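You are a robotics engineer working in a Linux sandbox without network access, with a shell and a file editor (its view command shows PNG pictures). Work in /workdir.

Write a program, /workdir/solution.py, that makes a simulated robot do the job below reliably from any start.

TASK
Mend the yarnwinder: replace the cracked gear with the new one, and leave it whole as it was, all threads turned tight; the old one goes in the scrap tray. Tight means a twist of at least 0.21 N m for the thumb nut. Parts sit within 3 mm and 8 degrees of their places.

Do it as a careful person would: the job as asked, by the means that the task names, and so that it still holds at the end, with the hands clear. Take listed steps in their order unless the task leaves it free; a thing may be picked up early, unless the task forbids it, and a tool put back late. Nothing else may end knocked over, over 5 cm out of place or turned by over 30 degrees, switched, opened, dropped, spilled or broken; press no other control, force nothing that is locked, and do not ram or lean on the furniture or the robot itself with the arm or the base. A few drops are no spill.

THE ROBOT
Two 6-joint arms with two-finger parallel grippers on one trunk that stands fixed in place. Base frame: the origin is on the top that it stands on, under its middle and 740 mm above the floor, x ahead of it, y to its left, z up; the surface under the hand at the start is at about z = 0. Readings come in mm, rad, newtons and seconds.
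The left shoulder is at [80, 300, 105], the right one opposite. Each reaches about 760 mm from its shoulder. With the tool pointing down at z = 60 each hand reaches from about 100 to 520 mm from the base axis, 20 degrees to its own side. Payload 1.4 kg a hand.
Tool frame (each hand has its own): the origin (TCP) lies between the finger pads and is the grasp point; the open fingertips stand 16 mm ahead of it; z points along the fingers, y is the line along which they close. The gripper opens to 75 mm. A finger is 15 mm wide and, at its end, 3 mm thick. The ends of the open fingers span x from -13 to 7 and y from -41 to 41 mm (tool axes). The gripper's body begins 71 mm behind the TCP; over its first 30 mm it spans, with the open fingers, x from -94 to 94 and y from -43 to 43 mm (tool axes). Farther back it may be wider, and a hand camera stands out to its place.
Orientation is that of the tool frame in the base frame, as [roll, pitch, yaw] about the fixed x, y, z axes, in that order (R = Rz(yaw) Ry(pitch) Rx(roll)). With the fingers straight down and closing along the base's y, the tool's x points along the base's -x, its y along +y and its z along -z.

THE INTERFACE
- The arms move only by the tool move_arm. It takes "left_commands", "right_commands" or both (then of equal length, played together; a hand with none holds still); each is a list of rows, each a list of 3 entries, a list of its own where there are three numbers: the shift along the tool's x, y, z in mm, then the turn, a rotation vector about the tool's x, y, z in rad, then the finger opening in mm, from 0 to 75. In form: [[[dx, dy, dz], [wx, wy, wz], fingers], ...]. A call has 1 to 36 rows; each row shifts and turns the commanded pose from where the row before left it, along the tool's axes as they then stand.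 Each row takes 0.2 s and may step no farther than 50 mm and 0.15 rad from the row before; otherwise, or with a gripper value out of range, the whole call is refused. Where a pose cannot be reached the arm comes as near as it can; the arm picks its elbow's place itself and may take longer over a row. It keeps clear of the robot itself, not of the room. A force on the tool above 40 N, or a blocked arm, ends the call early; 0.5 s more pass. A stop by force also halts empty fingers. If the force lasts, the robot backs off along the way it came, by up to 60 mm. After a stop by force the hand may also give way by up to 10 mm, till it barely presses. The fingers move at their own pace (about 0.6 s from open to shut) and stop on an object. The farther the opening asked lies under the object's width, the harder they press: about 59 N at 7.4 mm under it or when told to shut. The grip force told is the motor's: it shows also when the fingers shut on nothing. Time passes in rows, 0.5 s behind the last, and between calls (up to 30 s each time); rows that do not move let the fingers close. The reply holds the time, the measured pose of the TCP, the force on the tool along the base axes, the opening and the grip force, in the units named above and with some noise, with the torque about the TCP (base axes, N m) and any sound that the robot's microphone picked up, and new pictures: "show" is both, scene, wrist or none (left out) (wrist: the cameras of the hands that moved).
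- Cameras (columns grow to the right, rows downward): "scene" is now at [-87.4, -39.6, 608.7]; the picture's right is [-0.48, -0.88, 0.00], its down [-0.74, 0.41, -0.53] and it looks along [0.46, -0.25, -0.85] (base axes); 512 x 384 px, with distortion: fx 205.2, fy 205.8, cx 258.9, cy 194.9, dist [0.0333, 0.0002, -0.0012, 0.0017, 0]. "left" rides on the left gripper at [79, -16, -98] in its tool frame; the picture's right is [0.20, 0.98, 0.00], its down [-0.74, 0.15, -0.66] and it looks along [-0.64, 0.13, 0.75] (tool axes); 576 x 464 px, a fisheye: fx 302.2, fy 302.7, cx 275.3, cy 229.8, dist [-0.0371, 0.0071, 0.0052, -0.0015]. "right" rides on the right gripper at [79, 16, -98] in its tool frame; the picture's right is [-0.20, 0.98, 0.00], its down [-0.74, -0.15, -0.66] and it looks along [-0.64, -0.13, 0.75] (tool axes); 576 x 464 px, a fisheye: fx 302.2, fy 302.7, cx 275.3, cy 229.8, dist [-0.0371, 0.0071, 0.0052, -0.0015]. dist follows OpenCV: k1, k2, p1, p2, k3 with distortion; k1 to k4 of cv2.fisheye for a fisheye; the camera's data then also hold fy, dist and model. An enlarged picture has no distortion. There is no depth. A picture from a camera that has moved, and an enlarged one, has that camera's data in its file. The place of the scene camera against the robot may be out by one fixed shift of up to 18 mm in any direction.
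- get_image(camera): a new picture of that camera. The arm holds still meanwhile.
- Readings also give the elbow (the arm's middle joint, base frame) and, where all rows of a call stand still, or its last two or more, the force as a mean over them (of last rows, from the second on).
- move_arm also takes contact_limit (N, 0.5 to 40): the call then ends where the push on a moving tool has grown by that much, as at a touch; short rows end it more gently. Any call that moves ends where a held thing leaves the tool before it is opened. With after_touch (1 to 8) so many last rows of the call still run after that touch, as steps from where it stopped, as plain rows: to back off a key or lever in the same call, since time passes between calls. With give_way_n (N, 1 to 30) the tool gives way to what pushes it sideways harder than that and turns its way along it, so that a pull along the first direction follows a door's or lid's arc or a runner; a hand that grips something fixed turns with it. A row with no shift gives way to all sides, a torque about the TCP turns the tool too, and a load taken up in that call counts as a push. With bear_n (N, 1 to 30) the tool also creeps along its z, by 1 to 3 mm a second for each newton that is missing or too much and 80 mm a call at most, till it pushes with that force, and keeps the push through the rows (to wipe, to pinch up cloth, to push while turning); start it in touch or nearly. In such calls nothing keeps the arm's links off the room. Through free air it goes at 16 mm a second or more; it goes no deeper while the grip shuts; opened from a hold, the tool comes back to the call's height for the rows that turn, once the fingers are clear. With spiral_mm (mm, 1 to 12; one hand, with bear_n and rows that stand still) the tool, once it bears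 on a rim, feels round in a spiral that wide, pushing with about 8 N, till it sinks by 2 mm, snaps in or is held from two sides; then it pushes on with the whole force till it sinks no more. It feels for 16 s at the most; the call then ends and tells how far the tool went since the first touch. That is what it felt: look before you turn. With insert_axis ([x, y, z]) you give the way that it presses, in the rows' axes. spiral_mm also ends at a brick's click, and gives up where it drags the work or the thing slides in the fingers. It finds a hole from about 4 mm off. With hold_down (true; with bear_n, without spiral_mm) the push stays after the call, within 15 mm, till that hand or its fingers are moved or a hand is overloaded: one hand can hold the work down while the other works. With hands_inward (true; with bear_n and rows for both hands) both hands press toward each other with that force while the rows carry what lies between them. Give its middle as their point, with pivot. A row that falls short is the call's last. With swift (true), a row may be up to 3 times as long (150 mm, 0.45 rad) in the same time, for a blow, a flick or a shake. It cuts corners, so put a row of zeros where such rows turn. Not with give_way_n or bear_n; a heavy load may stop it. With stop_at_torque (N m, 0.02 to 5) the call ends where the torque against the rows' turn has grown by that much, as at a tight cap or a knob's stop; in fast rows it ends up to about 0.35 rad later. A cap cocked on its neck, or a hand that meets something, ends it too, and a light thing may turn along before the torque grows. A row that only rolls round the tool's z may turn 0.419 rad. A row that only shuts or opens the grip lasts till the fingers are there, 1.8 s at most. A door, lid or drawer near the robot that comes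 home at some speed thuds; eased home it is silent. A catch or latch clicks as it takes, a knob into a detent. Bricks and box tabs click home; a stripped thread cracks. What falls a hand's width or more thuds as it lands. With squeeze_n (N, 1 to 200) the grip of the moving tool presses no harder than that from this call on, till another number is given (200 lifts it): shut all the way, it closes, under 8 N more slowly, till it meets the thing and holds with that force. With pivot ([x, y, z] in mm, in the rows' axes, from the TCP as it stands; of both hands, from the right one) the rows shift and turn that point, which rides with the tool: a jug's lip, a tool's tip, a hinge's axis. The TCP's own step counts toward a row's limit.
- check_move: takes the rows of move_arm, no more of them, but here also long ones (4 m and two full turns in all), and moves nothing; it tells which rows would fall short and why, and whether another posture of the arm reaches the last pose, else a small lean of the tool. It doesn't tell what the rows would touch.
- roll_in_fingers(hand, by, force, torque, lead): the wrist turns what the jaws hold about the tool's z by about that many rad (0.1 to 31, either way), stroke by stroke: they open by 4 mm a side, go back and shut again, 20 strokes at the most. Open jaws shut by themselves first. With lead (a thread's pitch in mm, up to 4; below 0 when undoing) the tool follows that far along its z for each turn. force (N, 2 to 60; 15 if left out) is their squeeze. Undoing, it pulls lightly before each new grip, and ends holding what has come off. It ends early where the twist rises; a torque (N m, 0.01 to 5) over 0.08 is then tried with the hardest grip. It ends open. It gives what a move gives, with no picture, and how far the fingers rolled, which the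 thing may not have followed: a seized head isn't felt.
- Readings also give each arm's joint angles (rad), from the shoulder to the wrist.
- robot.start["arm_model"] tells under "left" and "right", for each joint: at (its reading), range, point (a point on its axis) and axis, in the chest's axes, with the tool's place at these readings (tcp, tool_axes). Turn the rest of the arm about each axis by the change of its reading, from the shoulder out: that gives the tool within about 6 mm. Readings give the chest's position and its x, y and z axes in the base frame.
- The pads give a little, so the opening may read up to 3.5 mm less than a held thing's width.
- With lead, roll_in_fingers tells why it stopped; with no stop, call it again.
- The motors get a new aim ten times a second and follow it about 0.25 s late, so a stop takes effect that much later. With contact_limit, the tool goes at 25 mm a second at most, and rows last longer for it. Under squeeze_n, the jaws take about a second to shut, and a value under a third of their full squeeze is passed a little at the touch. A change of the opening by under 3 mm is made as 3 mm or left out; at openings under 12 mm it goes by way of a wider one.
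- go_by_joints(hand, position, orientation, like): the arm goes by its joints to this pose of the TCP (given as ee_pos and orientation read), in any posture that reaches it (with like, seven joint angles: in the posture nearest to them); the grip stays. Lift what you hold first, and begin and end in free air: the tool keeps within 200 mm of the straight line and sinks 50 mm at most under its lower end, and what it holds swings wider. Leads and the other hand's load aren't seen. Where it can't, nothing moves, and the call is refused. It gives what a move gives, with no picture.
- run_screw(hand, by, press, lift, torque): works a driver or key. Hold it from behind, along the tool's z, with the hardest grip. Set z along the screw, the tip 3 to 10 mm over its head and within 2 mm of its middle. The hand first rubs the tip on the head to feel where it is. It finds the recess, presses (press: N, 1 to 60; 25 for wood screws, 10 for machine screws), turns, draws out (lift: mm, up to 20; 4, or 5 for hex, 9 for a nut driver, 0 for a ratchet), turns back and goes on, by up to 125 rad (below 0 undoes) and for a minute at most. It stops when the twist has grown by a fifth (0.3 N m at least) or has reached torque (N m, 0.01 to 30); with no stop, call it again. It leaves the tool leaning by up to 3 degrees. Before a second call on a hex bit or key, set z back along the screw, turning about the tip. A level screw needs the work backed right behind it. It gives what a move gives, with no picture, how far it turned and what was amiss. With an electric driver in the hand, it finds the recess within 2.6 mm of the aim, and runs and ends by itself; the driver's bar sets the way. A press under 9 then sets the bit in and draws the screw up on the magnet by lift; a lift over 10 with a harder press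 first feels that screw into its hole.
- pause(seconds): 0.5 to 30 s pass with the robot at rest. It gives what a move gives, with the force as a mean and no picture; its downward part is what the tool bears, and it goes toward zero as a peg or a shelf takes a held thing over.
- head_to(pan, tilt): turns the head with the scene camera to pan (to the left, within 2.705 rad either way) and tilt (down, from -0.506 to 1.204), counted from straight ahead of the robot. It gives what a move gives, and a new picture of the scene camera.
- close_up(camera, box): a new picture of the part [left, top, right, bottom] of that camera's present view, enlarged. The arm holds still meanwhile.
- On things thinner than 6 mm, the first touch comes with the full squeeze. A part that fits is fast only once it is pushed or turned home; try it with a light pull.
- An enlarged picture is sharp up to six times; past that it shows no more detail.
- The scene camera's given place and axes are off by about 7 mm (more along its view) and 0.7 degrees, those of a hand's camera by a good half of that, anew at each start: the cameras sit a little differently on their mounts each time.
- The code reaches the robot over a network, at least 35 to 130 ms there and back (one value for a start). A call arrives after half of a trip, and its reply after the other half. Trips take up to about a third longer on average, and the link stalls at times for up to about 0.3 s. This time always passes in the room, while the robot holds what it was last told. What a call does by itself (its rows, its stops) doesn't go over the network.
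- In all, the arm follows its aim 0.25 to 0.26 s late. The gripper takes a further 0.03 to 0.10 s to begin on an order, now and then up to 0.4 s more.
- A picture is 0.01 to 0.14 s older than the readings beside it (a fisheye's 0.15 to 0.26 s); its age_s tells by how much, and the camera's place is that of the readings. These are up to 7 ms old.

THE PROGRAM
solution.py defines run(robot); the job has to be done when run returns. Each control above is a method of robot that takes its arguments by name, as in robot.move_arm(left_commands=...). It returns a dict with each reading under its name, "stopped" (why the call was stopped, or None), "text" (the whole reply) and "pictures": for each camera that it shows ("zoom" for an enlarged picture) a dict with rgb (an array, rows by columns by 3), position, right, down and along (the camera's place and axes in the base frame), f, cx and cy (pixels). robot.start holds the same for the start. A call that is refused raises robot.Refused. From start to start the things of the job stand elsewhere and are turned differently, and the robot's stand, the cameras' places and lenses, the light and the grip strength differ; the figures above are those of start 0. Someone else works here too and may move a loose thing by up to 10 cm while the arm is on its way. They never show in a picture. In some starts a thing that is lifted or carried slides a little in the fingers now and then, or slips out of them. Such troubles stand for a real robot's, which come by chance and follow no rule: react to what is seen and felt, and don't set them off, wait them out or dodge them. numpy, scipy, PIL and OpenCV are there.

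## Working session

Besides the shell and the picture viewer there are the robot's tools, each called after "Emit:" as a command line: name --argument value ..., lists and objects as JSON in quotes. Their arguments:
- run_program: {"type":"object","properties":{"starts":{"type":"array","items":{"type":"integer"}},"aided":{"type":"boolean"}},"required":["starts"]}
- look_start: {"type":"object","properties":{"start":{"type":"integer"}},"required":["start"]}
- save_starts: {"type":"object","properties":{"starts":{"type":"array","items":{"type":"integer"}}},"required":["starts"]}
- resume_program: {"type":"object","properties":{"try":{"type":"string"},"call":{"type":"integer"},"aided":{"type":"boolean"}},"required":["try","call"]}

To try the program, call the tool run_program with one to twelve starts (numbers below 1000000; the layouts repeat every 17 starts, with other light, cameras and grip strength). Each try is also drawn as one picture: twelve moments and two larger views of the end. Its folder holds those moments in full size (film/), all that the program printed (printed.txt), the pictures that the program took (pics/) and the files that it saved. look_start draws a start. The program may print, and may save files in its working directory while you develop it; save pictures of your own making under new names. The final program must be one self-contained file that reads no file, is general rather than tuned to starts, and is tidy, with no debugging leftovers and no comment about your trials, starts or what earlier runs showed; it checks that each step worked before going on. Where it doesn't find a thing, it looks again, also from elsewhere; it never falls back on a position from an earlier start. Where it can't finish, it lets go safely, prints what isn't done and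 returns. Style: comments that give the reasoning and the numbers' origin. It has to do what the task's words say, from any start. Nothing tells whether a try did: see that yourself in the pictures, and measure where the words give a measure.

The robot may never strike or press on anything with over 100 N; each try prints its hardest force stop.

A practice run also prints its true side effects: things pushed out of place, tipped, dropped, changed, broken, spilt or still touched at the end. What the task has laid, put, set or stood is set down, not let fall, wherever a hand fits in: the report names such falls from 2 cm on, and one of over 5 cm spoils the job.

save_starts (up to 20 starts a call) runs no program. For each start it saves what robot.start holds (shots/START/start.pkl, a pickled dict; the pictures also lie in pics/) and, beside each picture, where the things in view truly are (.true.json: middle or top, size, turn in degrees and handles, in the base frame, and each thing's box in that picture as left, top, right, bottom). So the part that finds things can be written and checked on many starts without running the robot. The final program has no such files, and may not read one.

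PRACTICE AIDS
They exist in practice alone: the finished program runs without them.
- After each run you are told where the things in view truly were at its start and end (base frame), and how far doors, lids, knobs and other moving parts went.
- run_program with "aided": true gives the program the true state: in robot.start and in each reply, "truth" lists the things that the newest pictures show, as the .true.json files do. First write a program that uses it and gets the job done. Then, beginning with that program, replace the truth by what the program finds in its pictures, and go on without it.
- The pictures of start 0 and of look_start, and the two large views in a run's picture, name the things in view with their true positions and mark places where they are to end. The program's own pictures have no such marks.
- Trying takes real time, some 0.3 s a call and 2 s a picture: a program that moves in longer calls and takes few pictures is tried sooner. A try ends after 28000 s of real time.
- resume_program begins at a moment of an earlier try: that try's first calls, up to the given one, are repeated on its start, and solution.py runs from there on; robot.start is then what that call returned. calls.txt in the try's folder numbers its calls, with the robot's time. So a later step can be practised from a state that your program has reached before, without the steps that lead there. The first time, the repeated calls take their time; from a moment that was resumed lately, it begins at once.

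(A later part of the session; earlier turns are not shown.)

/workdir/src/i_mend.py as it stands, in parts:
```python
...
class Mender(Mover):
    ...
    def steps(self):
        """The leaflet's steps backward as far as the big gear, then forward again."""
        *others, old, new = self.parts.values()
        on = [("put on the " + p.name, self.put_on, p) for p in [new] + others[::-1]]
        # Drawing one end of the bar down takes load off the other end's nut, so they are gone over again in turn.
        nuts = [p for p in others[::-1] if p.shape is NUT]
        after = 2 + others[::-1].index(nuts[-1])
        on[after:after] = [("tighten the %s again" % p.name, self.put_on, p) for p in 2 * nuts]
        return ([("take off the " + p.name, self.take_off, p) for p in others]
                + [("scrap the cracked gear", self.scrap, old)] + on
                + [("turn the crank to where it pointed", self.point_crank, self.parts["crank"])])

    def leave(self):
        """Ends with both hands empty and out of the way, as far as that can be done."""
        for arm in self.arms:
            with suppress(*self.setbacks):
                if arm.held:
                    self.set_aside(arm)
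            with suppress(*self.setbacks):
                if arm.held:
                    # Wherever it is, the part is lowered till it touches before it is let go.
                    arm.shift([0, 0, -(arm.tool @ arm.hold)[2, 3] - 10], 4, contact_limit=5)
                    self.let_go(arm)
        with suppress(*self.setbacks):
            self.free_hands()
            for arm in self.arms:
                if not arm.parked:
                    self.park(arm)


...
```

```bash
cd /workdir; cat src/h_move.py
```

```text
# ---------------------------------------------------------------- carrying parts

class Mover(Bench):
    """Plans grasps and places, and carries parts from one place to another."""

    def rate(self, arm, opening, tools, rise, things):
        """How good each tool pose is for taking or leaving a part and rising from there; below 0 is no use."""
        rating = np.full(len(tools), -1.0)
        swing = np.abs(wrap(hand_yaw(tools) - arm.bearing(tools[0, :3, 3])))
        i = np.flatnonzero(swing < 115 * DEG)
        if len(i):
            error = arm.drift.error(arm.chain.solve(tools[swing.argmin()])[0][0], np.inf)
            ends = nudged_all(np.r_[tools[i], raised(tools[i], rise)], -error)
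            joints = arm.chain.solve(ends)[1].reshape(2, -1).min(0)
            i, joints = i[joints > 0.04], joints[joints > 0.04]
        if len(i):
            points = hand_skin(opening)
            # The fingertips are placed more exactly than the rest of the hand, and may come nearer.
            room = np.minimum.reduce([clearance(tools[i], points[points[:, 2] < 0], things) - 2,
                                      clearance(tools[i], points[points[:, 2] >= 0], things) + 5,
                                      lowest(tools[i], BODY) - 5])
            lean = np.arccos(np.clip(-tools[i, 2, 2], -1, 1))
            awkward = 3 * swing[i] + 8 * np.abs(lean - 10 * DEG)
            value = 15 + np.minimum(room, 16) + 60 * np.minimum(joints, 0.2) - awkward
            tries = np.array([sum(Arm.length(tool, T) < 45 for T in arm.tried) for tool in tools[i]])
            rating[i] = np.where((room > 3) & (lowest(tools[i], points) > -2) & (tries < 3), value * 0.4 ** tries, -1)
        return rating

    def best_place(self, arm, part, grasp, places, things):
        """The rating of the best of some poses to leave the part in, and that pose."""
        rating = self.rate(arm, part.wide, places @ grasp, part.rise(places[0]), things)
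        return rating.max(), places[rating.argmax()]

    def best_grasp(self, arm, part, start, places, things):
        """The rating of the best grasp for bringing the part from start into one of some poses, and that grasp."""
        grasps = part.grasps()
        first = self.rate(arm, part.wide, start @ grasps, part.rise(start), things)
        best, tried = (-1.0, None), []
        for k in np.argsort(-first):
            if first[k] <= max(0, best[0] + 0.5):
                break
            # Where the part may end turned any way, only the lean tells the grasps apart.
            if len(places) == 1 or round(grasps[k][2, 2], 3) not in tried:
                value = min(first[k], self.best_place(arm, part, grasps[k], places, things)[0])
                tried.append(round(grasps[k][2, 2], 3))
                best = max(best, (value, grasps[k]), key=lambda pair: pair[0])
        return best

    def best_arm(self, part, start, places):
        """The arm and the grasp for such a move, or None; the arm that is at work already is preferred."""
        plans = [(*self.best_grasp(arm, part, start, places, self.things(part)), arm) for arm in self.arms]
        plans = [(value - 2 * arm.parked, arm, grasp) for value, grasp, arm in plans if value > 0]
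        return max(plans, key=lambda plan: plan[0])[1:] if plans else None

    def spots(self, arm, part, things, shun=()):
        """Free places on the table that the arm may reach, the handiest first, with their cost. A hand's length
        is left free round the things to shun."""
        grid = np.array([(x, y, 0) for x in range(80, 440, 12) for y in range(-600, 601, 12)], float)
        grid = self.on_table(grid, 90)
        for thing in shun:
            grid = grid[np.hypot(*(grid - thing.pose[:3, 3])[:, :2].T) > 160]
        reach = np.linalg.norm((grid - arm.chain.point[0])[:, :2], axis=1)
        turns = np.zeros(1) if part.round else np.arange(-90, 91, 22.5) * DEG
        places = standing(grid[(reach > 160) & (reach < 480)], turns + yaw_of(part.seat))
        room = clearance(places, part.shape.footprint, things, 40.0)
        # Behind the winder, things are hard to see and to reach.
        behind = np.maximum(0, carry(inv(self.base.pose), places[:, :3, 3])[:, 0])
        cost = (np.linalg.norm((places - part.seat)[:, :2, 3], axis=1) + 2 * (behind + self.cramp(places[:, :3, 3]))
                - 4 * room + 40 * np.repeat(np.abs(turns), len(places) // len(turns))) / 40
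        chosen = []
        for k in np.argsort(cost):
            if room[k] > 18 and all(Arm.length(places[k], T) > 28 for T in chosen):
                chosen.append(places[k])
                yield cost[k], part.alike(places[k])

    def cramp(self, points):
        """How far points lie within some 220 mm of an arm's foot, where the hands have little choice of poses."""
        return sum(np.maximum(0, 220 - np.hypot(*(points - arm.chain.point[0])[:, :2].T)) for arm in self.arms)

    def taken(self, part, *but):
        """All that stands about, and the parts that have a place kept for them as if they stood there."""
        return self.things(part, *but) + [Thing(p.name, p.shape, p.spot) for p in self.parts.values()
                                          if p is not part and p.spot is not None and p.seated]

    def plan_aside(self, part, onward=None, gone=(), shun=()):
        """The arm, the grasp and the place on the table for a part; from there a hand can take it onward."""
        best, things = (-np.inf,), self.taken(part, *gone)
        for arm in self.arms:
            most = self.best_grasp(arm, part, part.pose, part.pose[None], things)[0]
            for count, (cost, places) in enumerate(self.spots(arm, part, things, shun) if most > 0 else ()):
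                cost += 2 * arm.parked
                if most - cost < best[0] + 4 or count > 60:
                    break
                value, grasp = self.best_grasp(arm, part, part.pose, places, things)
                if value > 0 and value - cost > best[0] and (onward is None or self.best_arm(part, places[0], onward)):
                    best = value - cost, arm, grasp, places
        if len(best) == 1:
            raise Trouble("no hand can take the %s to a free place" % part.name)
        return best[1:]

    # ------------------------------------------------------------ moving through the air

    def travel(self, arm, goal, parking=False):
        """The arms only keep clear of each other by stopping, so the other one is parked first."""
        if not self.other(arm).parked and not parking:
            self.park(self.other(arm))
        points = hand_skin(arm.held.width if arm.held else arm.opening)
        if arm.held:
            points = np.vstack([points, carry(arm.hold, arm.held.shape.skin)])
        for count in (90, 400, 900):
            if way := route(arm, goal, self.things(), points, count):
                arm.parked = parking
                if arm.held:
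                    arm.held.trail += [T @ arm.hold for T in way[:-1]]
                return self.steer(arm, way)
        arm.tried.append(goal)
        raise Blocked("there is no clear way for the %s hand" % arm.side)

    def steer(self, arm, poses, pace=30.0, **options):
        arrived = arm.go(poses, pace, **options)
        self.check_hold(arm)
        if not arrived:
            arm.parked = False
            arm.tried.append(poses[-1])
            raise Trouble("the %s arm did not get there: %s" % (arm.side, arm.reply["stopped"] or "out of reach"))

    def park(self, arm):
        out = 50 * DEG * np.sign(arm.chain.point[0][1])
        point = arm.chain.point[0] * (1, 1, 0) + (220 * np.cos(out), 220 * np.sin(out), 140)
        self.travel(arm, hand_pose(point, out, 10 * DEG), parking=True)

    def watch(self, arm, point, side=0.0):
        """Brings the hand's camera where it sees a point clear of the fingers, from so far round to one side."""
        choices = list(product((230, 280, 340, 420), np.arange(-100, 101, 20) * DEG, LEANS))
        cost = [abs(distance - 280) / 60 + abs(turn) + lean for distance, turn, lean in choices]
        bearing, points = arm.bearing(point) + side, hand_skin(75)
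        # The fingers fill the picture from its middle down; the point is put 14 degrees above that, or farther out.
        for aim in ((0, -0.25), (0, -0.45), (0.45, -0.35), (-0.45, -0.35), (0, -0.65)):
            tools = np.array([hand_pose((0, 0, 0), bearing + turn, lean) for _, turn, lean in choices])
            for T, (distance, _, _) in zip(tools, choices):
                T[:3, 3] += point - carry(T @ arm.mount, distance * unit(np.array([*aim, 1])))
            good = (lowest(tools, points) > 105) & (clearance(tools, points, self.things()) >= AMPLE)
            for k in np.argsort(cost):
                if good[k] and arm.chain.solve(arm.reading_for(tools[k]))[1][0] > 0.1:
                    arm.opening = arm.opening if arm.held else 75
                    self.travel(arm, tools[k])
                    return True
        return False

    def watcher(self, point, side=0.0):
        """Has the nearer hand watch the point, else the other; gives that arm, or None."""
        arms = sorted(self.arms, key=lambda arm: np.linalg.norm(point - arm.chain.point[0]) + 60 * arm.parked)
        return next((arm for arm in arms if self.watch(arm, point, side)), None)

    def inspect(self, thing, doubt, side=0.0):
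        """Whether a hand's camera, brought there for the purpose, shows the thing."""
        arm = self.watcher(carry(thing.pose, thing.shape.corners).mean(0), side)
        return bool(arm) and self.look(arm, thing, doubt, close=True)

    def eyes(self, near):
        """Looks over the table, with a closer one wherever the thing that is sought seemed to be."""
        for eye in self.rounds(near):
            yield eye
            if eye.glimpse is not None and (arm := self.watcher(eye.glimpse)):
                yield self.hand_eye(arm)

    def rounds(self, near):
        """Ever more laborious looks, beginning near a point."""
        yield self.head_eye()
        for arm in sorted(self.arms, key=lambda arm: np.linalg.norm(near - arm.tool[:3, 3])):
            yield self.hand_eye(arm)
        for arm in self.arms:
            if not arm.parked and not arm.held:
                self.park(arm)
                yield self.head_eye()
                yield self.hand_eye(arm)
        for pan, tilt in HEAD_TURNS + HEAD_TURNS[:1]:
            self.robot.head_to(pan=pan, tilt=tilt)
            yield self.head_eye()
        points = self.on_table(carry(self.base.pose, [(x, y, 0) for x in (-110, 130) for y in range(-550, 551, 220)]))
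        for point in sorted(points, key=lambda point: np.linalg.norm(point - near)):
            if arm := self.watcher(point):
                yield self.hand_eye(arm)

    def hunt(self, thing):
        if not any(self.spot_thing(eye, thing) for eye in self.eyes(thing.pose[:3, 3])):
            raise Trouble("the %s is nowhere to be seen" % thing.name)
        thing.lost = False

    def check_table(self, arm):
        """Before the hand goes down to the table: someone may have moved a thing while it was on its way."""
        if self.review(self.head_eye()) or self.review(self.hand_eye(arm)):
            raise Trouble("something has been moved")

    # ------------------------------------------------------------ taking and leaving

    def reach_for(self, arm, part, grasp):
        """Brings the open fingers round the part, going by what the hand's camera shows."""
        arm.opening = 75
        before = part.pose
        # A part that lies tilted may overhang its handle, so the hand comes in along its fingers.
        tilted = tilt_of(before) > 20 * DEG
        way = -(before @ grasp)[:3, 2] if tilted else UP
        distance = 35 if tilted else max(part.rise(before), part.shape.height - part.low + 8)
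        self.travel(arm, pose(distance * way) @ before @ grasp)
        arm.tried.append(before @ grasp)
        turn = 0 if part.round else 3
        doubt = (spread(0.5, (0.3, 0.3, turn)) if part.seated else
                 spread((5, 5, 2), (0.7, 0.7, turn)) if part in self.loose() else spread(4.5, (4, 4, turn)))

        def goal(doubt, close):
            # A part on its axle is where the winder is, even if it does not show well.
            if not any(self.look(arm, part, doubt, close) or part.over_seat(before) for close in (close, True)):
                raise Lost(part, "is not where it was")
            # Finding a gear's teeth elsewhere is no reason to turn the hand.
            return part.pose @ upright(yaw=part.round * yaw_of(inv(part.pose) @ before)) @ grasp

        tool = goal(doubt, False)
        arm.opening = part.wide
        self.steer(arm, [pose((20 if tilted else 14) * way) @ tool], 15)
        tool = goal(doubt / 4, True)
        self.steer(arm, [tool], 8)
        arm.settle(tool, 1.0, 3)

    def close_on(self, arm, part):
        arm.grip(0, squeeze_n=part.squeeze)
        arm.held, arm.hold = part, inv(arm.tool) @ part.pose
        if part.by_rim:
            square = np.arcsin(np.cross(arm.hold[:3, 2], [0, np.sign(arm.hold[1, 2]), 0]))
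            arm.hold = pose((0, 0, 8), square) @ pose((0, 0, -8)) @ arm.hold
        # The fingers centre it.
        arm.hold[1, 3] -= carry(arm.hold, (0 if part.round else part.handle[0], 0, part.handle[1]))[1]
        if not part.fills(arm.width):
            arm.held = None
            raise Lost(part, "is not between the fingers")

    def lift(self, arm):
        part = arm.held
        part.seated = False
        arm.shift([0, 0, part.rise(arm.tool @ arm.hold) + 2], 6)
        self.look_at_held(arm)

    def pick(self, arm, part, grasp):
        self.reach_for(arm, part, grasp)
        self.close_on(arm, part)
        self.lift(arm)

    def fetch(self, part, places):
        """Gives the arm that then holds the part and can bring it into one of these poses. Where no arm reaches
        both ends, the part changes hands by way of the table."""
        plan = self.best_arm(part, part.pose, places)
        if not plan:
            arm, grasp, halfway = self.plan_aside(part, onward=places)
            self.pick(arm, part, grasp)
            self.set_down(arm, halfway)
            plan = self.best_arm(part, part.pose, places)
        if not plan:
            raise Trouble("no hand can bring the %s to its place" % part.name)
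        self.pick(plan[0], part, plan[1])
        return plan[0]

    def bring(self, arm, places, height):
        """Carries the held part to a height over the best of some poses, and gives that pose."""
        value, place = self.best_place(arm, arm.held, inv(arm.hold), places, self.things())
        if value < 0:
            raise Trouble("the %s cannot be brought to its place as it is held" % arm.held.name)
        self.travel(arm, raised(place @ inv(arm.hold), height))
        return place

    def put_down(self, arm, place, floor=0.0):
        """Lowers the held part till it touches, and sees that it stands."""
        part = arm.held
        height = 7 if self.look_at_held(arm, close=False) else 35
        self.steer(arm, [raised(place @ inv(arm.hold), height)], 10)
        arm.shift([0, 0, -height - 11], 2, rest=0, contact_limit=5)
        self.check_hold(arm)
        self.let_go(arm)
        part.pose = level(part.pose, floor)
        if tilt_of(place) > 15 * DEG:
            raise Lost(part, "could not be stood up in one go")
        if not self.look(arm, part, spread((2, 2, 1.5), (0.5, 0.5, 0 if part.round else 3))):
            raise Lost(part, "did not stay where it was set")
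        part.pose = level(part.pose, floor)

    def set_down(self, arm, places):
        place = self.bring(arm, places, 40)
        self.check_table(arm)
        self.put_down(arm, place)

    def free_places(self, arm):
        """Sets of poses to leave the held part in, the best first. If it lies so askew in the fingers that the hand
        cannot stand it up, it is left as nearly upright as may be, to tip onto its foot."""
        part, grasp = arm.held, inv(arm.hold)
        spots = [spot for _, spot in zip(range(40), self.spots(arm, part, self.taken(part)))]
        # The turn that would bring the fingers to point straight down.
        upending = np.cross(grasp[:3, 2], -UP)
        for tilt in np.arange(0, np.arccos(-grasp[2, 2]) + 1e-6, 9 * DEG):
            rest = pose(turn=tilt * unit(upending))
            rest = raised(rest, -carry(rest, part.shape.corners)[:, 2].min())
            rated = [(self.best_place(arm, part, grasp, places @ rest, self.taken(part))[0], cost, places @ rest)
                     for cost, places in spots]
            yield from (places for value, cost, places in sorted(rated, key=lambda r: r[1] - r[0]) if value > 0)

    def set_aside(self, arm):
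        """Sets the held part on the best free place that there is a way to."""
        part = arm.held
        for _, places in zip(range(4), self.free_places(arm)):
            try:
                return self.set_down(arm, places)
            except Blocked:
                pass
        raise Trouble("there is no place to set the %s down" % part.name)

    def pick_up_fallen(self, part):
        """Takes a part that lies askew as nearly from its top as a hand can, and stands it on the table."""
        plans = []
        for grasps in part.handles():
            grasps = grasps[(part.pose @ grasps)[:, 2, 2] < -np.cos(55 * DEG)]
            for arm in self.arms if len(grasps) else ():
                rating = self.rate(arm, part.wide, part.pose @ grasps, part.rise(part.pose), self.things(part))
                askew = np.maximum(np.arccos(-grasps[:, 2, 2] * (not part.by_rim)), 20 * DEG)
                value = np.minimum(rating, 25) + rating / 100 - 25 * askew + 3 * (part.handle == part.usual)
                plans += [(value[k], arm, part.handle, grasps[k]) for k in np.flatnonzero(rating > 0)]
        if not plans:
            return self.drag(part)
        _, arm, part.handle, grasp = max(plans, key=lambda plan: plan[0])
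        self.pick(arm, part, grasp)
        self.set_aside(arm)

    def drag(self, part):
        """Presses the shut fingertips on a part that no hand can take, and draws it toward the open table."""
        things = self.things(part)
        steps = np.array([carry(upright(yaw=yaw), (40, 0, 0)) for yaw in YAWS])
        now, soon, then = (clearance(standing(share * steps) @ part.pose, part.shape.skin, things, 60.0)
                           for share in (0, 0.3, 1))
        tops = top_view([(part.shape, part.pose)])[0]
        top = tops[np.linalg.norm(tops - tops.mean(0), axis=1).argmin()]
        tools = np.array([hand_pose(top, yaw, lean) for yaw in YAWS for lean in np.r_[-LEANS, LEANS[1:3]]])
        cost = self.cramp(steps + part.pose[:3, 3]) - then - 10 * np.minimum(soon - now, 4)
        for step in steps[np.argsort(cost)[:12]]:
            rating = np.array([np.minimum(*(self.rate(arm, 0, T @ tools, 35, things) for T in (np.eye(4), pose(step))))
                               for arm in self.arms])
            if rating.max() > 0:
                break
        else:
            self.make_room(part)
            raise Trouble("no hand could reach the %s where it lay" % part.name)
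        arm, tool = self.arms[rating.max(1).argmax()], tools[rating.max(0).argmax()]
        self.travel(arm, raised(tool, 35))
        before = part.pose
        self.look(arm, part, spread(3, 2))
        arm.grip(0, squeeze_n=10)
        self.steer(arm, [raised(part.pose @ inv(before) @ tool, 6)], 10)
        arm.shift([0, 0, -18], 2, rest=0, contact_limit=5)
        # The soft arm lags by about 2 mm for each newton of drag, so the press is kept light.
        arm.bear(4, [arm.offset(share * step) for share in eased(10)], rest=4)
        self.rise(arm, 40)
        part.pose = pose(step) @ part.pose
        raise Lost(part, "had to be drawn into the open")

    def make_room(self, part):
        """Takes the nearest loose part that can be taken from beside this one."""
        apart = {p: np.hypot(*(p.pose - part.pose)[:2, 3]) for p in self.loose() if p not in (part, self.tray)}
        for other in sorted(apart, key=apart.get):
            if apart[other] < 140 and self.best_arm(other, other.pose, other.pose[None]):
                arm, grasp, places = self.plan_aside(other, shun=[part])
                self.pick(arm, other, grasp)
                return self.set_down(arm, places)

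    def let_go(self, arm):
        part, arm.held = arm.held, None
        part.pose = arm.tool @ arm.hold
        arm.grip(part.wide)
        part.handle = part.usual
        if tilt_of(part.pose) > 15 * DEG:
            # It may have tipped onto a finger.
            arm.go([arm.tool @ pose((0, 0, -25))], 5)
        self.rise(arm, min(40, part.shape.height - part.low + 15))
        arm.opening = 75

    @staticmethod
    def rise(arm, height):
        """Raises the hand by a height, or as far as its wrist lets it."""
        steps = np.arange(5, height + 5, 5)
        joints = arm.chain.solve([raised(arm.read, step) for step in np.r_[0, steps]])[1]
        steps = steps[joints[1:] > min(0.01, joints[0])]
        if len(steps):
            arm.go([raised(arm.tool, steps[-1])], 10)
```

```bash
cd /workdir; cat src/g_bench.py
```

```text
# ---------------------------------------------------------------- what stands where

FULL_TURN = 2 * np.pi
LEANS = np.array([0, 10, 20, 30, 40]) * DEG
TOOTH = {NUT: FULL_TURN / 16, OLD_GEAR: FULL_TURN / 24, NEW_GEAR: FULL_TURN / 24, DOUBLE: FULL_TURN / 20}
# Where else a fallen part can be taken, as (x, z, width): across something round, and by the faces of its wheel.
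KNOBS = {OLD_GEAR: [(0, 44, 24)], NEW_GEAR: [(0, 44, 24)], DOUBLE: [(0, 5, 33)], CONE: [(0, 58, 32.5)],
         CRANK: [(-40.3, 26, 15.8)]}
RIMS = {OLD_GEAR: (24, 5, 10), NEW_GEAR: (24, 5, 10), DOUBLE: (22, 17, 10), CONE: (27, 1.7, 3.4)}
HEAD_TURNS = [(-0.5, 1.0), (0.1, 1.0), (0.7, 1.0), (-1.1, 1.0), (0.0, 0.6)]


class Lost(Trouble):
    """A thing is not in the fingers, or not where it was."""

    def __init__(self, thing, text):
        super().__init__("the %s %s" % (thing.name, text))
        thing.lost = True


class Part(Thing):
    """A part of the winder. The fingertips take it `low` above its foot, across `width`. It meets the winder
    when its foot is down at `entry`. A part that is not round belongs on its seat one way only."""

    def __init__(self, name, shape, seat, width, low, entry, squeeze=22):
        super().__init__(name, shape, seat)
        self.seat, self.low, self.entry = seat, low, entry
        self.handle = self.usual = (0, low, width)  # where it is being taken, as (x, z, width)
        self.squeeze, self.seated, self.scrapped, self.spot = squeeze, True, False, None
        self.trail = []  # poses that it has been carried through, which help to find the way back
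        self.round = shape not in (BAR, CRANK)

    @property
    def width(self):
        return self.handle[2]

    @property
    def wide(self):
        """The opening for taking it."""
        return self.width + (11 if self.shape is NUT else 26 if self.by_rim else 16)

    @property
    def by_rim(self):
        return self.handle == RIMS.get(self.shape)

    def grasp(self, yaw, lean=0.0):
        """The tool's pose in the part's frame. A leaning fingertip's corner hangs lower; coming from the side or
        from below, the fingertips have to reach past the part's middle."""
        height = self.low + 5.8 * (abs(np.sin(lean)) if np.cos(lean) > 0 else 1)
        past = 4 * (abs(np.sin(lean)) > 0.7)
        return hand_pose((0, 0, height), yaw, lean) @ pose((2.5 * (self.shape is NUT), 0, past))

    def grasps(self, leans=LEANS):
        # The bar is taken across; turned by more than 30 degrees, a finger would come down on the crank's arm.
        yaws = {BAR: YAWS[9::18], CRANK: YAWS[np.abs(np.sin(YAWS)) < 0.51]}.get(self.shape, YAWS)
        return self.roomy([self.grasp(yaw, lean) for lean in leans for yaw in yaws])

    def roomy(self, grasps):
        """Those of the grasps in which the open hand is clear of the part itself."""
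        grasps, points = np.array(grasps), hand_skin(self.wide)
        return grasps[clearance(grasps, points[points[:, 2] < 5], [Thing("", self.shape, np.eye(4))]) > 3]

    def handles(self):
        """Makes each place where the fallen part can be taken its handle in turn, and gives the grasps there."""
        leans = np.arange(-180, 180, 10) * DEG
        self.handle = self.usual
        yield self.grasps(leans)
        for x, z, width in KNOBS.get(self.shape, ()):
            self.handle = x, z, width
            yield self.roomy([hand_pose((x, 0, z), yaw, lean) @ pose((0, 0, 4)) for lean in leans for yaw in YAWS])
        if self.shape in RIMS:
            x, z, _ = self.handle = RIMS[self.shape]
            # The fingers may come at a slant: shutting, they turn the wheel square to them.
            yield self.roomy([upright(yaw=yaw) @ pose((x + 7, 0, z), (0, slant * DEG, 0))
                              @ hand_pose((0, 0, -7), side * 90 * DEG)
                              for yaw in YAWS for slant in (65, 90, 115) for side in (1, -1)])
        self.handle = self.usual

    def tumbles(self):
        """Ways to lie after a short fall; about the vertical they may be turned any way."""
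        if self.shape is BAR:
            turns = [(0, 0), (6, 0), (-6, 0), (15, 0), (-15, 0), (0, 20), (0, -20), (0, 45), (0, -45), (0, 90)]
        elif self.round:
            tilts = (0, 20, 45, 90) if self.shape in STUBBY else (0, 14, 28, 42, 70, 100, 120, 140, 160)
            turns = [(tilt, 0) for tilt in tilts]
        else:
            turns = [(0, 0), (20, 0), (-20, 0), (0, 20), (0, -20), (0, 45), (0, -45), (0, -140)]
            turns += [(side * tilt, 0) for side in (1, -1) for tilt in (45, 80, 100)]
        return [pose(turn=np.array([*turn, 0]) * DEG) @ pose((0, 0, -self.shape.height / 2)) for turn in turns]

    def lookalikes(self):
        """Its pose, and those that a single view could take for it: upended, on either end, or on its side."""
        if self.shape not in STUBBY:
            return [self.pose]
        middle = STUBBY[self.shape] * UP
        point, over = carry(self.pose, middle), pose(turn=(np.pi, 0, 0))
        poses = [self.pose @ pose(middle) @ over, pose(point), pose(point) @ over]
        poses += [upright(*point, yaw * DEG) @ pose(turn=(np.pi / 2, 0, 0)) for yaw in range(0, 360, 24)]
        return [self.pose] + [T @ pose(-middle) for T in poses]

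    def wrong_end(self, picture, T):
        """From 0 to 1: how badly the end that faces the camera matches. The mouth of a bore is darker than its rim
        by 0.6 or more; the cap has none at its top."""
        facing = unit(inv(T)[:3, 3] - STUBBY.get(self.shape, 0) * UP)[2]
        if self.shape not in STUBBY or abs(facing) < 0.2:
            return 0.0
        dark = np.clip(picture.darkness(T @ pose((facing > 0) * self.shape.height * UP)) / 0.6, 0, 1)
        return dark if facing > 0 and self.shape is CAP else 1 - dark

    def at_rest(self, T):
        """T, set level if it is as good as standing on the table, and else raised out of the table."""
        if T[2, 3] < 4 + 3 * (self.shape is NUT) and tilt_of(T) < (2 if self.shape is BAR else 7) * DEG:
            return level(T)
        return raised(T, max(0, -carry(T, self.shape.corners)[:, 2].min()))

    def alike(self, T):
        """The poses that are as good as T."""
        return np.array([T @ upright(yaw=a * DEG) for a in range(0, 360, 30 if self.round else 360)])

    def fills(self, opening):
        return 0.6 * self.width - 1 < opening < self.width + 5

    def over_seat(self, T):
        return np.linalg.norm((T - self.seat)[:2, 3]) < 12 and tilt_of(T) < 20 * DEG

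    def rise(self, T):
        """How far the part has to rise from T to be clear."""
        return max(5, self.entry + 9 - T[2, 3]) if self.over_seat(T) else np.clip(100 - T[2, 3], 15, 40)


class Bench:
    """Keeps track of all things. Its frame is the base frame, shifted so that the winder stands where the head's
    camera first shows it; every camera is then set right by the winder."""

    def __init__(self, robot):
        self.robot = robot
        self.arms = [Arm(robot, side) for side in ("right", "left")]
        self.stand = Thing("stand", STAND, np.eye(4))
        self.room, self.fixed = [self.stand], []  # the room is only kept clear of; what is fixed also shows in pictures
        self.parts, self.tray, self.leaflet = {}, None, None
        self.head_read, self.head_error = np.eye(4), np.eye(4)

    def lay_out(self, W):
        """Sets up the whole winder at W. The parts are listed in the order in which they come off."""
        self.base = Thing("winder", BASE, W)
        self.pinion = Thing("cone pinion", PINION, W @ upright(0, PINION_Y, 20))
        self.room, self.fixed = [self.stand] + [Thing("wall", WALL, W @ T) for T in WALLS], [self.base, self.pinion]
        for name, shape, y, z, *handling in (
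                ("yarn cone", CONE, PINION_Y, 70, 37, 25, 84),
                ("axle cap", CAP, GEAR_Y, 85, 22, 2.5, 94, 45),
                ("crank", CRANK, GEAR_Y, 70, 30, 2, 94),
                ("left nut", NUT, STUD_Y, 66.8, 29.5, 5, 86),
                ("right nut", NUT, -STUD_Y, 66.8, 29.5, 5, 86),
                ("bridge bar", BAR, 0, 56, 42, 2, 94, 30),
                ("double gear", DOUBLE, 0, 20, 19.6, 24, 72),
                ("cracked gear", OLD_GEAR, GEAR_Y, 20, 24, 28, 94)):
            self.parts[name] = Part(name, shape, W @ upright(0, y, z), *handling)

    def things(self, *but):
        """All that stands about."""
        but += tuple(arm.held for arm in self.arms)
        return [t for t in self.room + self.fixed + [self.tray] + list(self.parts.values()) if t and t not in but]

    def other(self, arm):
        return self.arms[arm is self.arms[0]]

    def loose(self):
        """What stands free on the table."""
        return [t for t in self.things(*self.room, *self.fixed) if t.pose[2, 3] < 2 and not t.lost]

    def on_table(self, points, margin=0.0):
        """Those of the points that lie on the table, so far in from its edges, and not under the robot's stand."""
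        inside = TABLE_TOP.distance(carry(inv(self.base.pose), points)) < -margin
        return points[inside & (STAND.distance(points + 2 * UP) > 6)]

    def seated(self, *shapes):
        return [p for p in self.parts.values() if p.seated and p.shape in shapes]

    # ------------------------------------------------------------ looking at things whose place is known

    def calibrate(self, arm):
        """Finds where the camera sits on the hand, from the fingers."""
        if not arm.calibrated:
            pictures, hand = [arm.picture(), arm.picture([150, 110, 400, 330])], arm.hand_shapes()
            fit = Fit(pictures, hand[:2], hand[2:], inv(arm.mount), spread(3.5, 0.2)).search().refine()
            if fit.quality > 0.6:
                arm.mount, arm.calibrated = arm.mount @ inv(fit.motion()), True
        return arm.calibrated

    def view(self, arm, things):
        """Things as (shape, pose in the frame of the hand's camera)."""
        if arm.held:
            arm.held.pose = arm.tool @ arm.hold
        camera = inv(arm.tool @ arm.mount)
        return [(t.shape, camera @ t.pose) for t in things]

    def cover(self, arm, but):
        """All that may hide something from the hand's camera."""
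        things = [t for t in self.things(*self.room) + [arm.held] if t and t not in but and not t.lost]
        return self.view(arm, things) + arm.hand_shapes()

    def pictures(self, arm, thing=None):
        """A picture from the hand, and an enlarged one of the thing."""
        pictures = [arm.picture()]
        if thing:
            (shape, T), = self.view(arm, [thing])
            pictures.append(arm.picture(pictures[0].box_round(carry(T, shape.corners), 25, 70, 140)))
        return pictures

    def sight(self, arm, pictures):
        """Learns from the winder, if it shows, where the hand truly is."""
        tool, doubt = arm.tool, arm.drift.doubt(arm.q, arm.travel)
        if arm.held and arm.held.shape is BAR and arm.held.over_seat(tool @ arm.hold):
            return False  # the bar hides all but one edge, which would mislead
        group = [self.base] + (self.seated(BAR) if arm.drift.seen else self.seated(BAR, NUT, CONE, CAP))
        camera = inv(tool @ arm.mount)
        fit = Fit(pictures, self.view(arm, group), self.cover(arm, group), camera @ pose(tool[:3, 3]),
                  2 * doubt + spread(0.7, 0.2)).search().refine()
        if fit.quality < 0.6 or fit.length < 50 or fit.surprise() > 5:
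            return False
        # The drift is told what the edges alone say; few edges leave some directions wide open.
        noise = np.linalg.inv(fit.information + np.linalg.inv(spread(300, 60)))
        error = gap(inv(fit.motion() @ camera) @ inv(arm.mount), arm.read)
        arm.drift.add(arm.q, arm.travel, error - (noise @ fit.pull - fit.step), noise)
        return True

    def locate(self, arm, pictures, thing, doubt):
        """Fits a thing's pose to the pictures; doubt is about its foot, in its own axes or, held, in the tool's.
        Gives the share of its outline that was found, or 0 if that is too little."""
        group = self.view(arm, [thing])
        about = arm.tool @ pose((0, 0, 10)) if arm.held is thing else thing.pose
        if thing.shape in TOOTH:
            axis = about[:3, :3].T @ thing.pose[:3, 2]
            lever = np.r_[np.cross(axis, about[:3, :3].T @ (about - thing.pose)[:3, 3]), axis]
            doubt = doubt + np.outer(lever, lever) * (TOOTH[thing.shape] / 3) ** 2
        fit = Fit(pictures, group, self.cover(arm, [thing]), inv(arm.tool @ arm.mount) @ about, doubt).search().refine()
        found = fit.quality > thing.shape.plain and fit.length > 12
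        if found:
            thing.pose = about @ pose(fit.step[:3], fit.step[3:]) @ inv(about) @ thing.pose
            thing.doubt = np.linalg.inv(fit.information + np.linalg.inv(doubt))
            if arm.held is thing:
                arm.hold = inv(arm.tool) @ thing.pose
        return fit.quality * found

    def look(self, arm, thing=None, doubt=None, close=False):
        """Whether the hand's camera shows the thing, or with none given the winder."""
        pictures = self.pictures(arm, thing if close else None)
        sighted = self.sight(arm, pictures)
        return self.locate(arm, pictures, thing, doubt) if thing else sighted

    def check_hold(self, arm):
        part = arm.held
        if part and ("left the tool" in arm.reply["text"] or not part.fills(arm.width)):
            part.pose, arm.held = arm.tool @ arm.hold, None
            raise Lost(part, "slipped out of the fingers")

    def look_at_held(self, arm, close=True):
        """Whether the part shows in the fingers. It can only have slid along them or tipped between them."""
        self.check_hold(arm)
        pictures, hold = self.pictures(arm, arm.held if close else None), arm.hold
        self.sight(arm, pictures)
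        if self.locate(arm, pictures, arm.held, spread((1, 0.7, 1), (1, 2, 1.5))):
            return True
        for tip in (0, 30, -30, 60, -60, 90, -90):
            arm.hold = pose((0, 0, 10), (0, tip * DEG, 0)) @ pose((0, 0, -10)) @ hold
            if self.locate(arm, pictures, arm.held, spread((4, 1, 5), (2, 14, 4))):
                return True
        arm.hold = hold
        return False

    def need_held(self, arm):
        if not self.look_at_held(arm):
            raise Trouble("the %s does not show in the fingers as it should" % arm.held.name)

    # ------------------------------------------------------------ searching with the cameras where they are

    def steadfast(self):
        """What cannot have been moved, as (shape, pose)."""
        return [(t.shape, t.pose) for t in self.things(*self.room, *self.loose()) if not t.lost]

    def head_eye(self):
        picture = snap(self.robot, "scene")
        if Arm.length(picture.read, self.head_read) > 2:
            # The head has turned, and its error with it.
            group = [self.base] + self.seated(BAR, CONE)
            eye = Eye(self.robot, "scene", picture, picture.read @ self.head_error, [])
            quality, W = eye.fit(relative(group, self.base.pose), self.base.pose, spread(10, 0.8),
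                                 relative(self.things(*self.room, *group), self.base.pose))
            if quality > 0.6:
                self.head_error = inv(picture.read) @ self.base.pose @ inv(W) @ eye.camera
            self.head_read = picture.read
        hiding = self.steadfast() + [arm.limbs() for arm in self.arms] + [(STAND, np.eye(4))]
        hiding += [(arm.held.shape, arm.tool @ arm.hold) for arm in self.arms if arm.held]
        return Eye(self.robot, "scene", picture, picture.read @ self.head_error, hiding)

    def hand_eye(self, arm):
        picture = arm.picture()
        self.sight(arm, [picture])
        camera = arm.tool @ arm.mount
        in_hand = arm.hand_shapes() + self.view(arm, [arm.held] if arm.held else [])
        hiding = [(shape, camera @ T) for shape, T in in_hand]
        hiding += self.steadfast() + [self.other(arm).limbs(), (STAND, np.eye(4))]
        return Eye(self.robot, arm.side, picture, camera, hiding)

    def spot_thing(self, eye, thing, reach=np.inf, flat=True):
        """Looks for a thing within reach of where it was: flat on the free table, or else lying anyhow on anything."""
        points = self.on_table(TABLE[np.linalg.norm((TABLE - thing.pose[:3, 3])[:, :2], axis=1) < reach])
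        # Seen flatter than 24 degrees, the table's places run together with what is far behind them.
        points = points[unit(eye.camera[:3, 3] - points)[:, 2] > 0.4]
        points = thinned(points, 14 if thing.shape in (TRAY, BAR) else 7)
        if flat:
            points = points[clearance(standing(points), np.array([2 * UP]), self.things(thing)) > 6]
        if not len(points):
            return False
        # Neither a fall nor a shove turns the long bar far.
        turns = np.arange(-30, 31, 6) if thing.shape is BAR else np.arange(0, 360, 15 if flat else 30)
        yaws = yaw_of(thing.pose) + turns * DEG
        if flat:
            # The tray is nearly square, so it is tried both ways.
            rests = [np.eye(4), upright(yaw=90 * DEG)] if thing.shape is TRAY else [np.eye(4)]
            guesses = [(rests, standing(points, yaws[:{TRAY: 6, BAR: None, CRANK: None}.get(thing.shape, 1)]))]
        else:
            points = eye.tinged(thing.shape, points)
            below = [(t.shape, t.pose) for t in self.things(thing, self.leaflet, *self.room) if not t.lost]
            guesses = [([rest], lowered(standing(points, yaws), carry(rest, thing.shape.skin), below))
                       for rest in thing.tumbles()]
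        T = eye.find(thing.shape, guesses, [(t.shape, t.pose) for t in self.loose() if t is not thing], flat)
        if T is not None:
            thing.pose = T
        return T is not None

    def review(self, eye):
        """Whether a loose thing has been moved; that may be by up to 100 mm. What is hidden is taken to have stayed."""
        moved = False
        for thing in self.loose():
            before = thing.pose
            if not eye.shows_in_place(thing) and self.spot_thing(eye, thing, 125):
                if np.linalg.norm((thing.pose - before)[:2, 3]) > 15:
                    moved = True
                else:
                    thing.pose = before
        return moved

    def find_winder(self):
        self.lay_out(np.eye(4))
        group = [self.base] + self.seated(BAR, NUT, CONE, CAP, CRANK)
        for turn in [None] + HEAD_TURNS:
            if turn:
                self.robot.head_to(pan=turn[0], tilt=turn[1])
            picture = snap(self.robot, "scene")
            eye = Eye(self.robot, "scene", picture, picture.read, [])
            W = eye.find_winder(relative(group, np.eye(4)), relative(self.things(*self.room, *group), np.eye(4)))
            if W is not None:
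                self.lay_out(level(W))
                self.head_read, self.head_error = picture.read, inv(picture.read) @ level(W) @ inv(W) @ picture.read
                return
        self.parts.clear()
        raise Trouble("the yarnwinder is nowhere to be seen")

    def find_leaflet(self):
        if not self.leaflet and (T := self.head_eye().find_leaflet()) is not None:
            self.leaflet = Thing("leaflet", LEAFLET, T)
            self.fixed.append(self.leaflet)
        return bool(self.leaflet)


def relative(things, T):
    """Things as (shape, pose in the frame T)."""
    return [(t.shape, inv(T) @ t.pose) for t in things]
```

```bash
cd /workdir; cat > /tmp/e.py <<'EOF'
exec(open('/workdir/work/ed.py').read())
p='/workdir/src/i_mend.py'
s=open(p).read()
a=s.index('        *others, old, new = self.parts.values()')
b=s.index('    def leave(self):')
s=s[:a]+'''        *others, old, new = self.parts.values()
        cone, cap, crank, left, right, bar, double = others
        return ([("take off the " + p.name, self.take_off, p) for p in others]
                + [("scrap the cracked gear", self.scrap, old)]
                + [("put on the " + p.name, self.put_on, p) for p in (new, double, bar, right, left)]
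                # Drawing one end of the bar down can take load off the other end's nut, so both are gone over once
                # more, while the crank and the cone are not yet in the hand's way.
                + [("tighten the %s again" % p.name, self.put_on, p) for p in (right, left)]
                + [("put on the " + p.name, self.put_on, p) for p in (crank, cap, cone)]
                + [("turn the crank to where it pointed", self.point_crank, crank)])

'''+s[b:]
open(p,'w').write(s)
EOF
python3 /tmp/e.py; work/build.sh; awk 'length>120' solution.py | wc -l; wc -l solution.py; grep -n -i "start [0-9]\|trial\|debug\|pickle\|open(" solution.py | head; rm -rf work/src_052; cp -r src work/src_052; cp solution.py work/final_052.py; sed -n 1,60p solution.py
```

```text
0
2433 solution.py
"""Mends the yarnwinder: strips it down to the cracked gear, scraps that, and rebuilds it round the new one.

The arms' readings are off by millimetres and degrees, while the fits leave about 1 mm of play. So all things are
modelled as convex pieces, with sizes measured from pictures, and their outlines are fitted to what the cameras show.
The winder is the reference: each sight of it tells a hand where it truly is, and each part is found again before it
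is taken, in the fingers, and after it is let go. Grasps, ways and places to lay parts aside are planned from the
same models. A step that goes wrong raises Trouble; then the hands are freed, lost parts are sought and stood up,
and the step is tried again.
"""
from contextlib import suppress
from functools import cached_property
from itertools import product

import cv2
import numpy as np
from scipy.linalg import cho_factor, cho_solve
from scipy.ndimage import gaussian_filter1d
from scipy.sparse.csgraph import dijkstra
from scipy.spatial import ConvexHull
from scipy.spatial.transform import Rotation

# Lengths are in mm, angles in rad; a pose is a 4 x 4 matrix.
DEG = np.pi / 180
UP = np.array([0.0, 0.0, 1.0])


def pose(p=(0, 0, 0), turn=(0, 0, 0)):
    """The pose at p, turned by a rotation vector."""
    T = np.eye(4)
    T[:3, :3] = cv2.Rodrigues(np.array(turn, float))[0]
    T[:3, 3] = p
    return T


def upright(x=0.0, y=0.0, z=0.0, yaw=0.0):
    return pose((x, y, z), (0, 0, yaw))


def inv(T):
    U = np.eye(4)
    U[:3, :3] = T[:3, :3].T
    U[:3, 3] = -T[:3, :3].T @ T[:3, 3]
    return U


def carry(T, points):
    return np.asarray(points, float) @ T[:3, :3].T + T[:3, 3]


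def rotvec(R):
    return Rotation.from_matrix(R[:3, :3]).as_rotvec()


def nudged(T, step):
    """T shifted by step[:3] and turned about its own origin by step[3:], both in the outer frame."""
    U = pose(T[:3, 3] + step[:3], step[3:6])
    U[:3, :3] = U[:3, :3] @ T[:3, :3]
    return U
```

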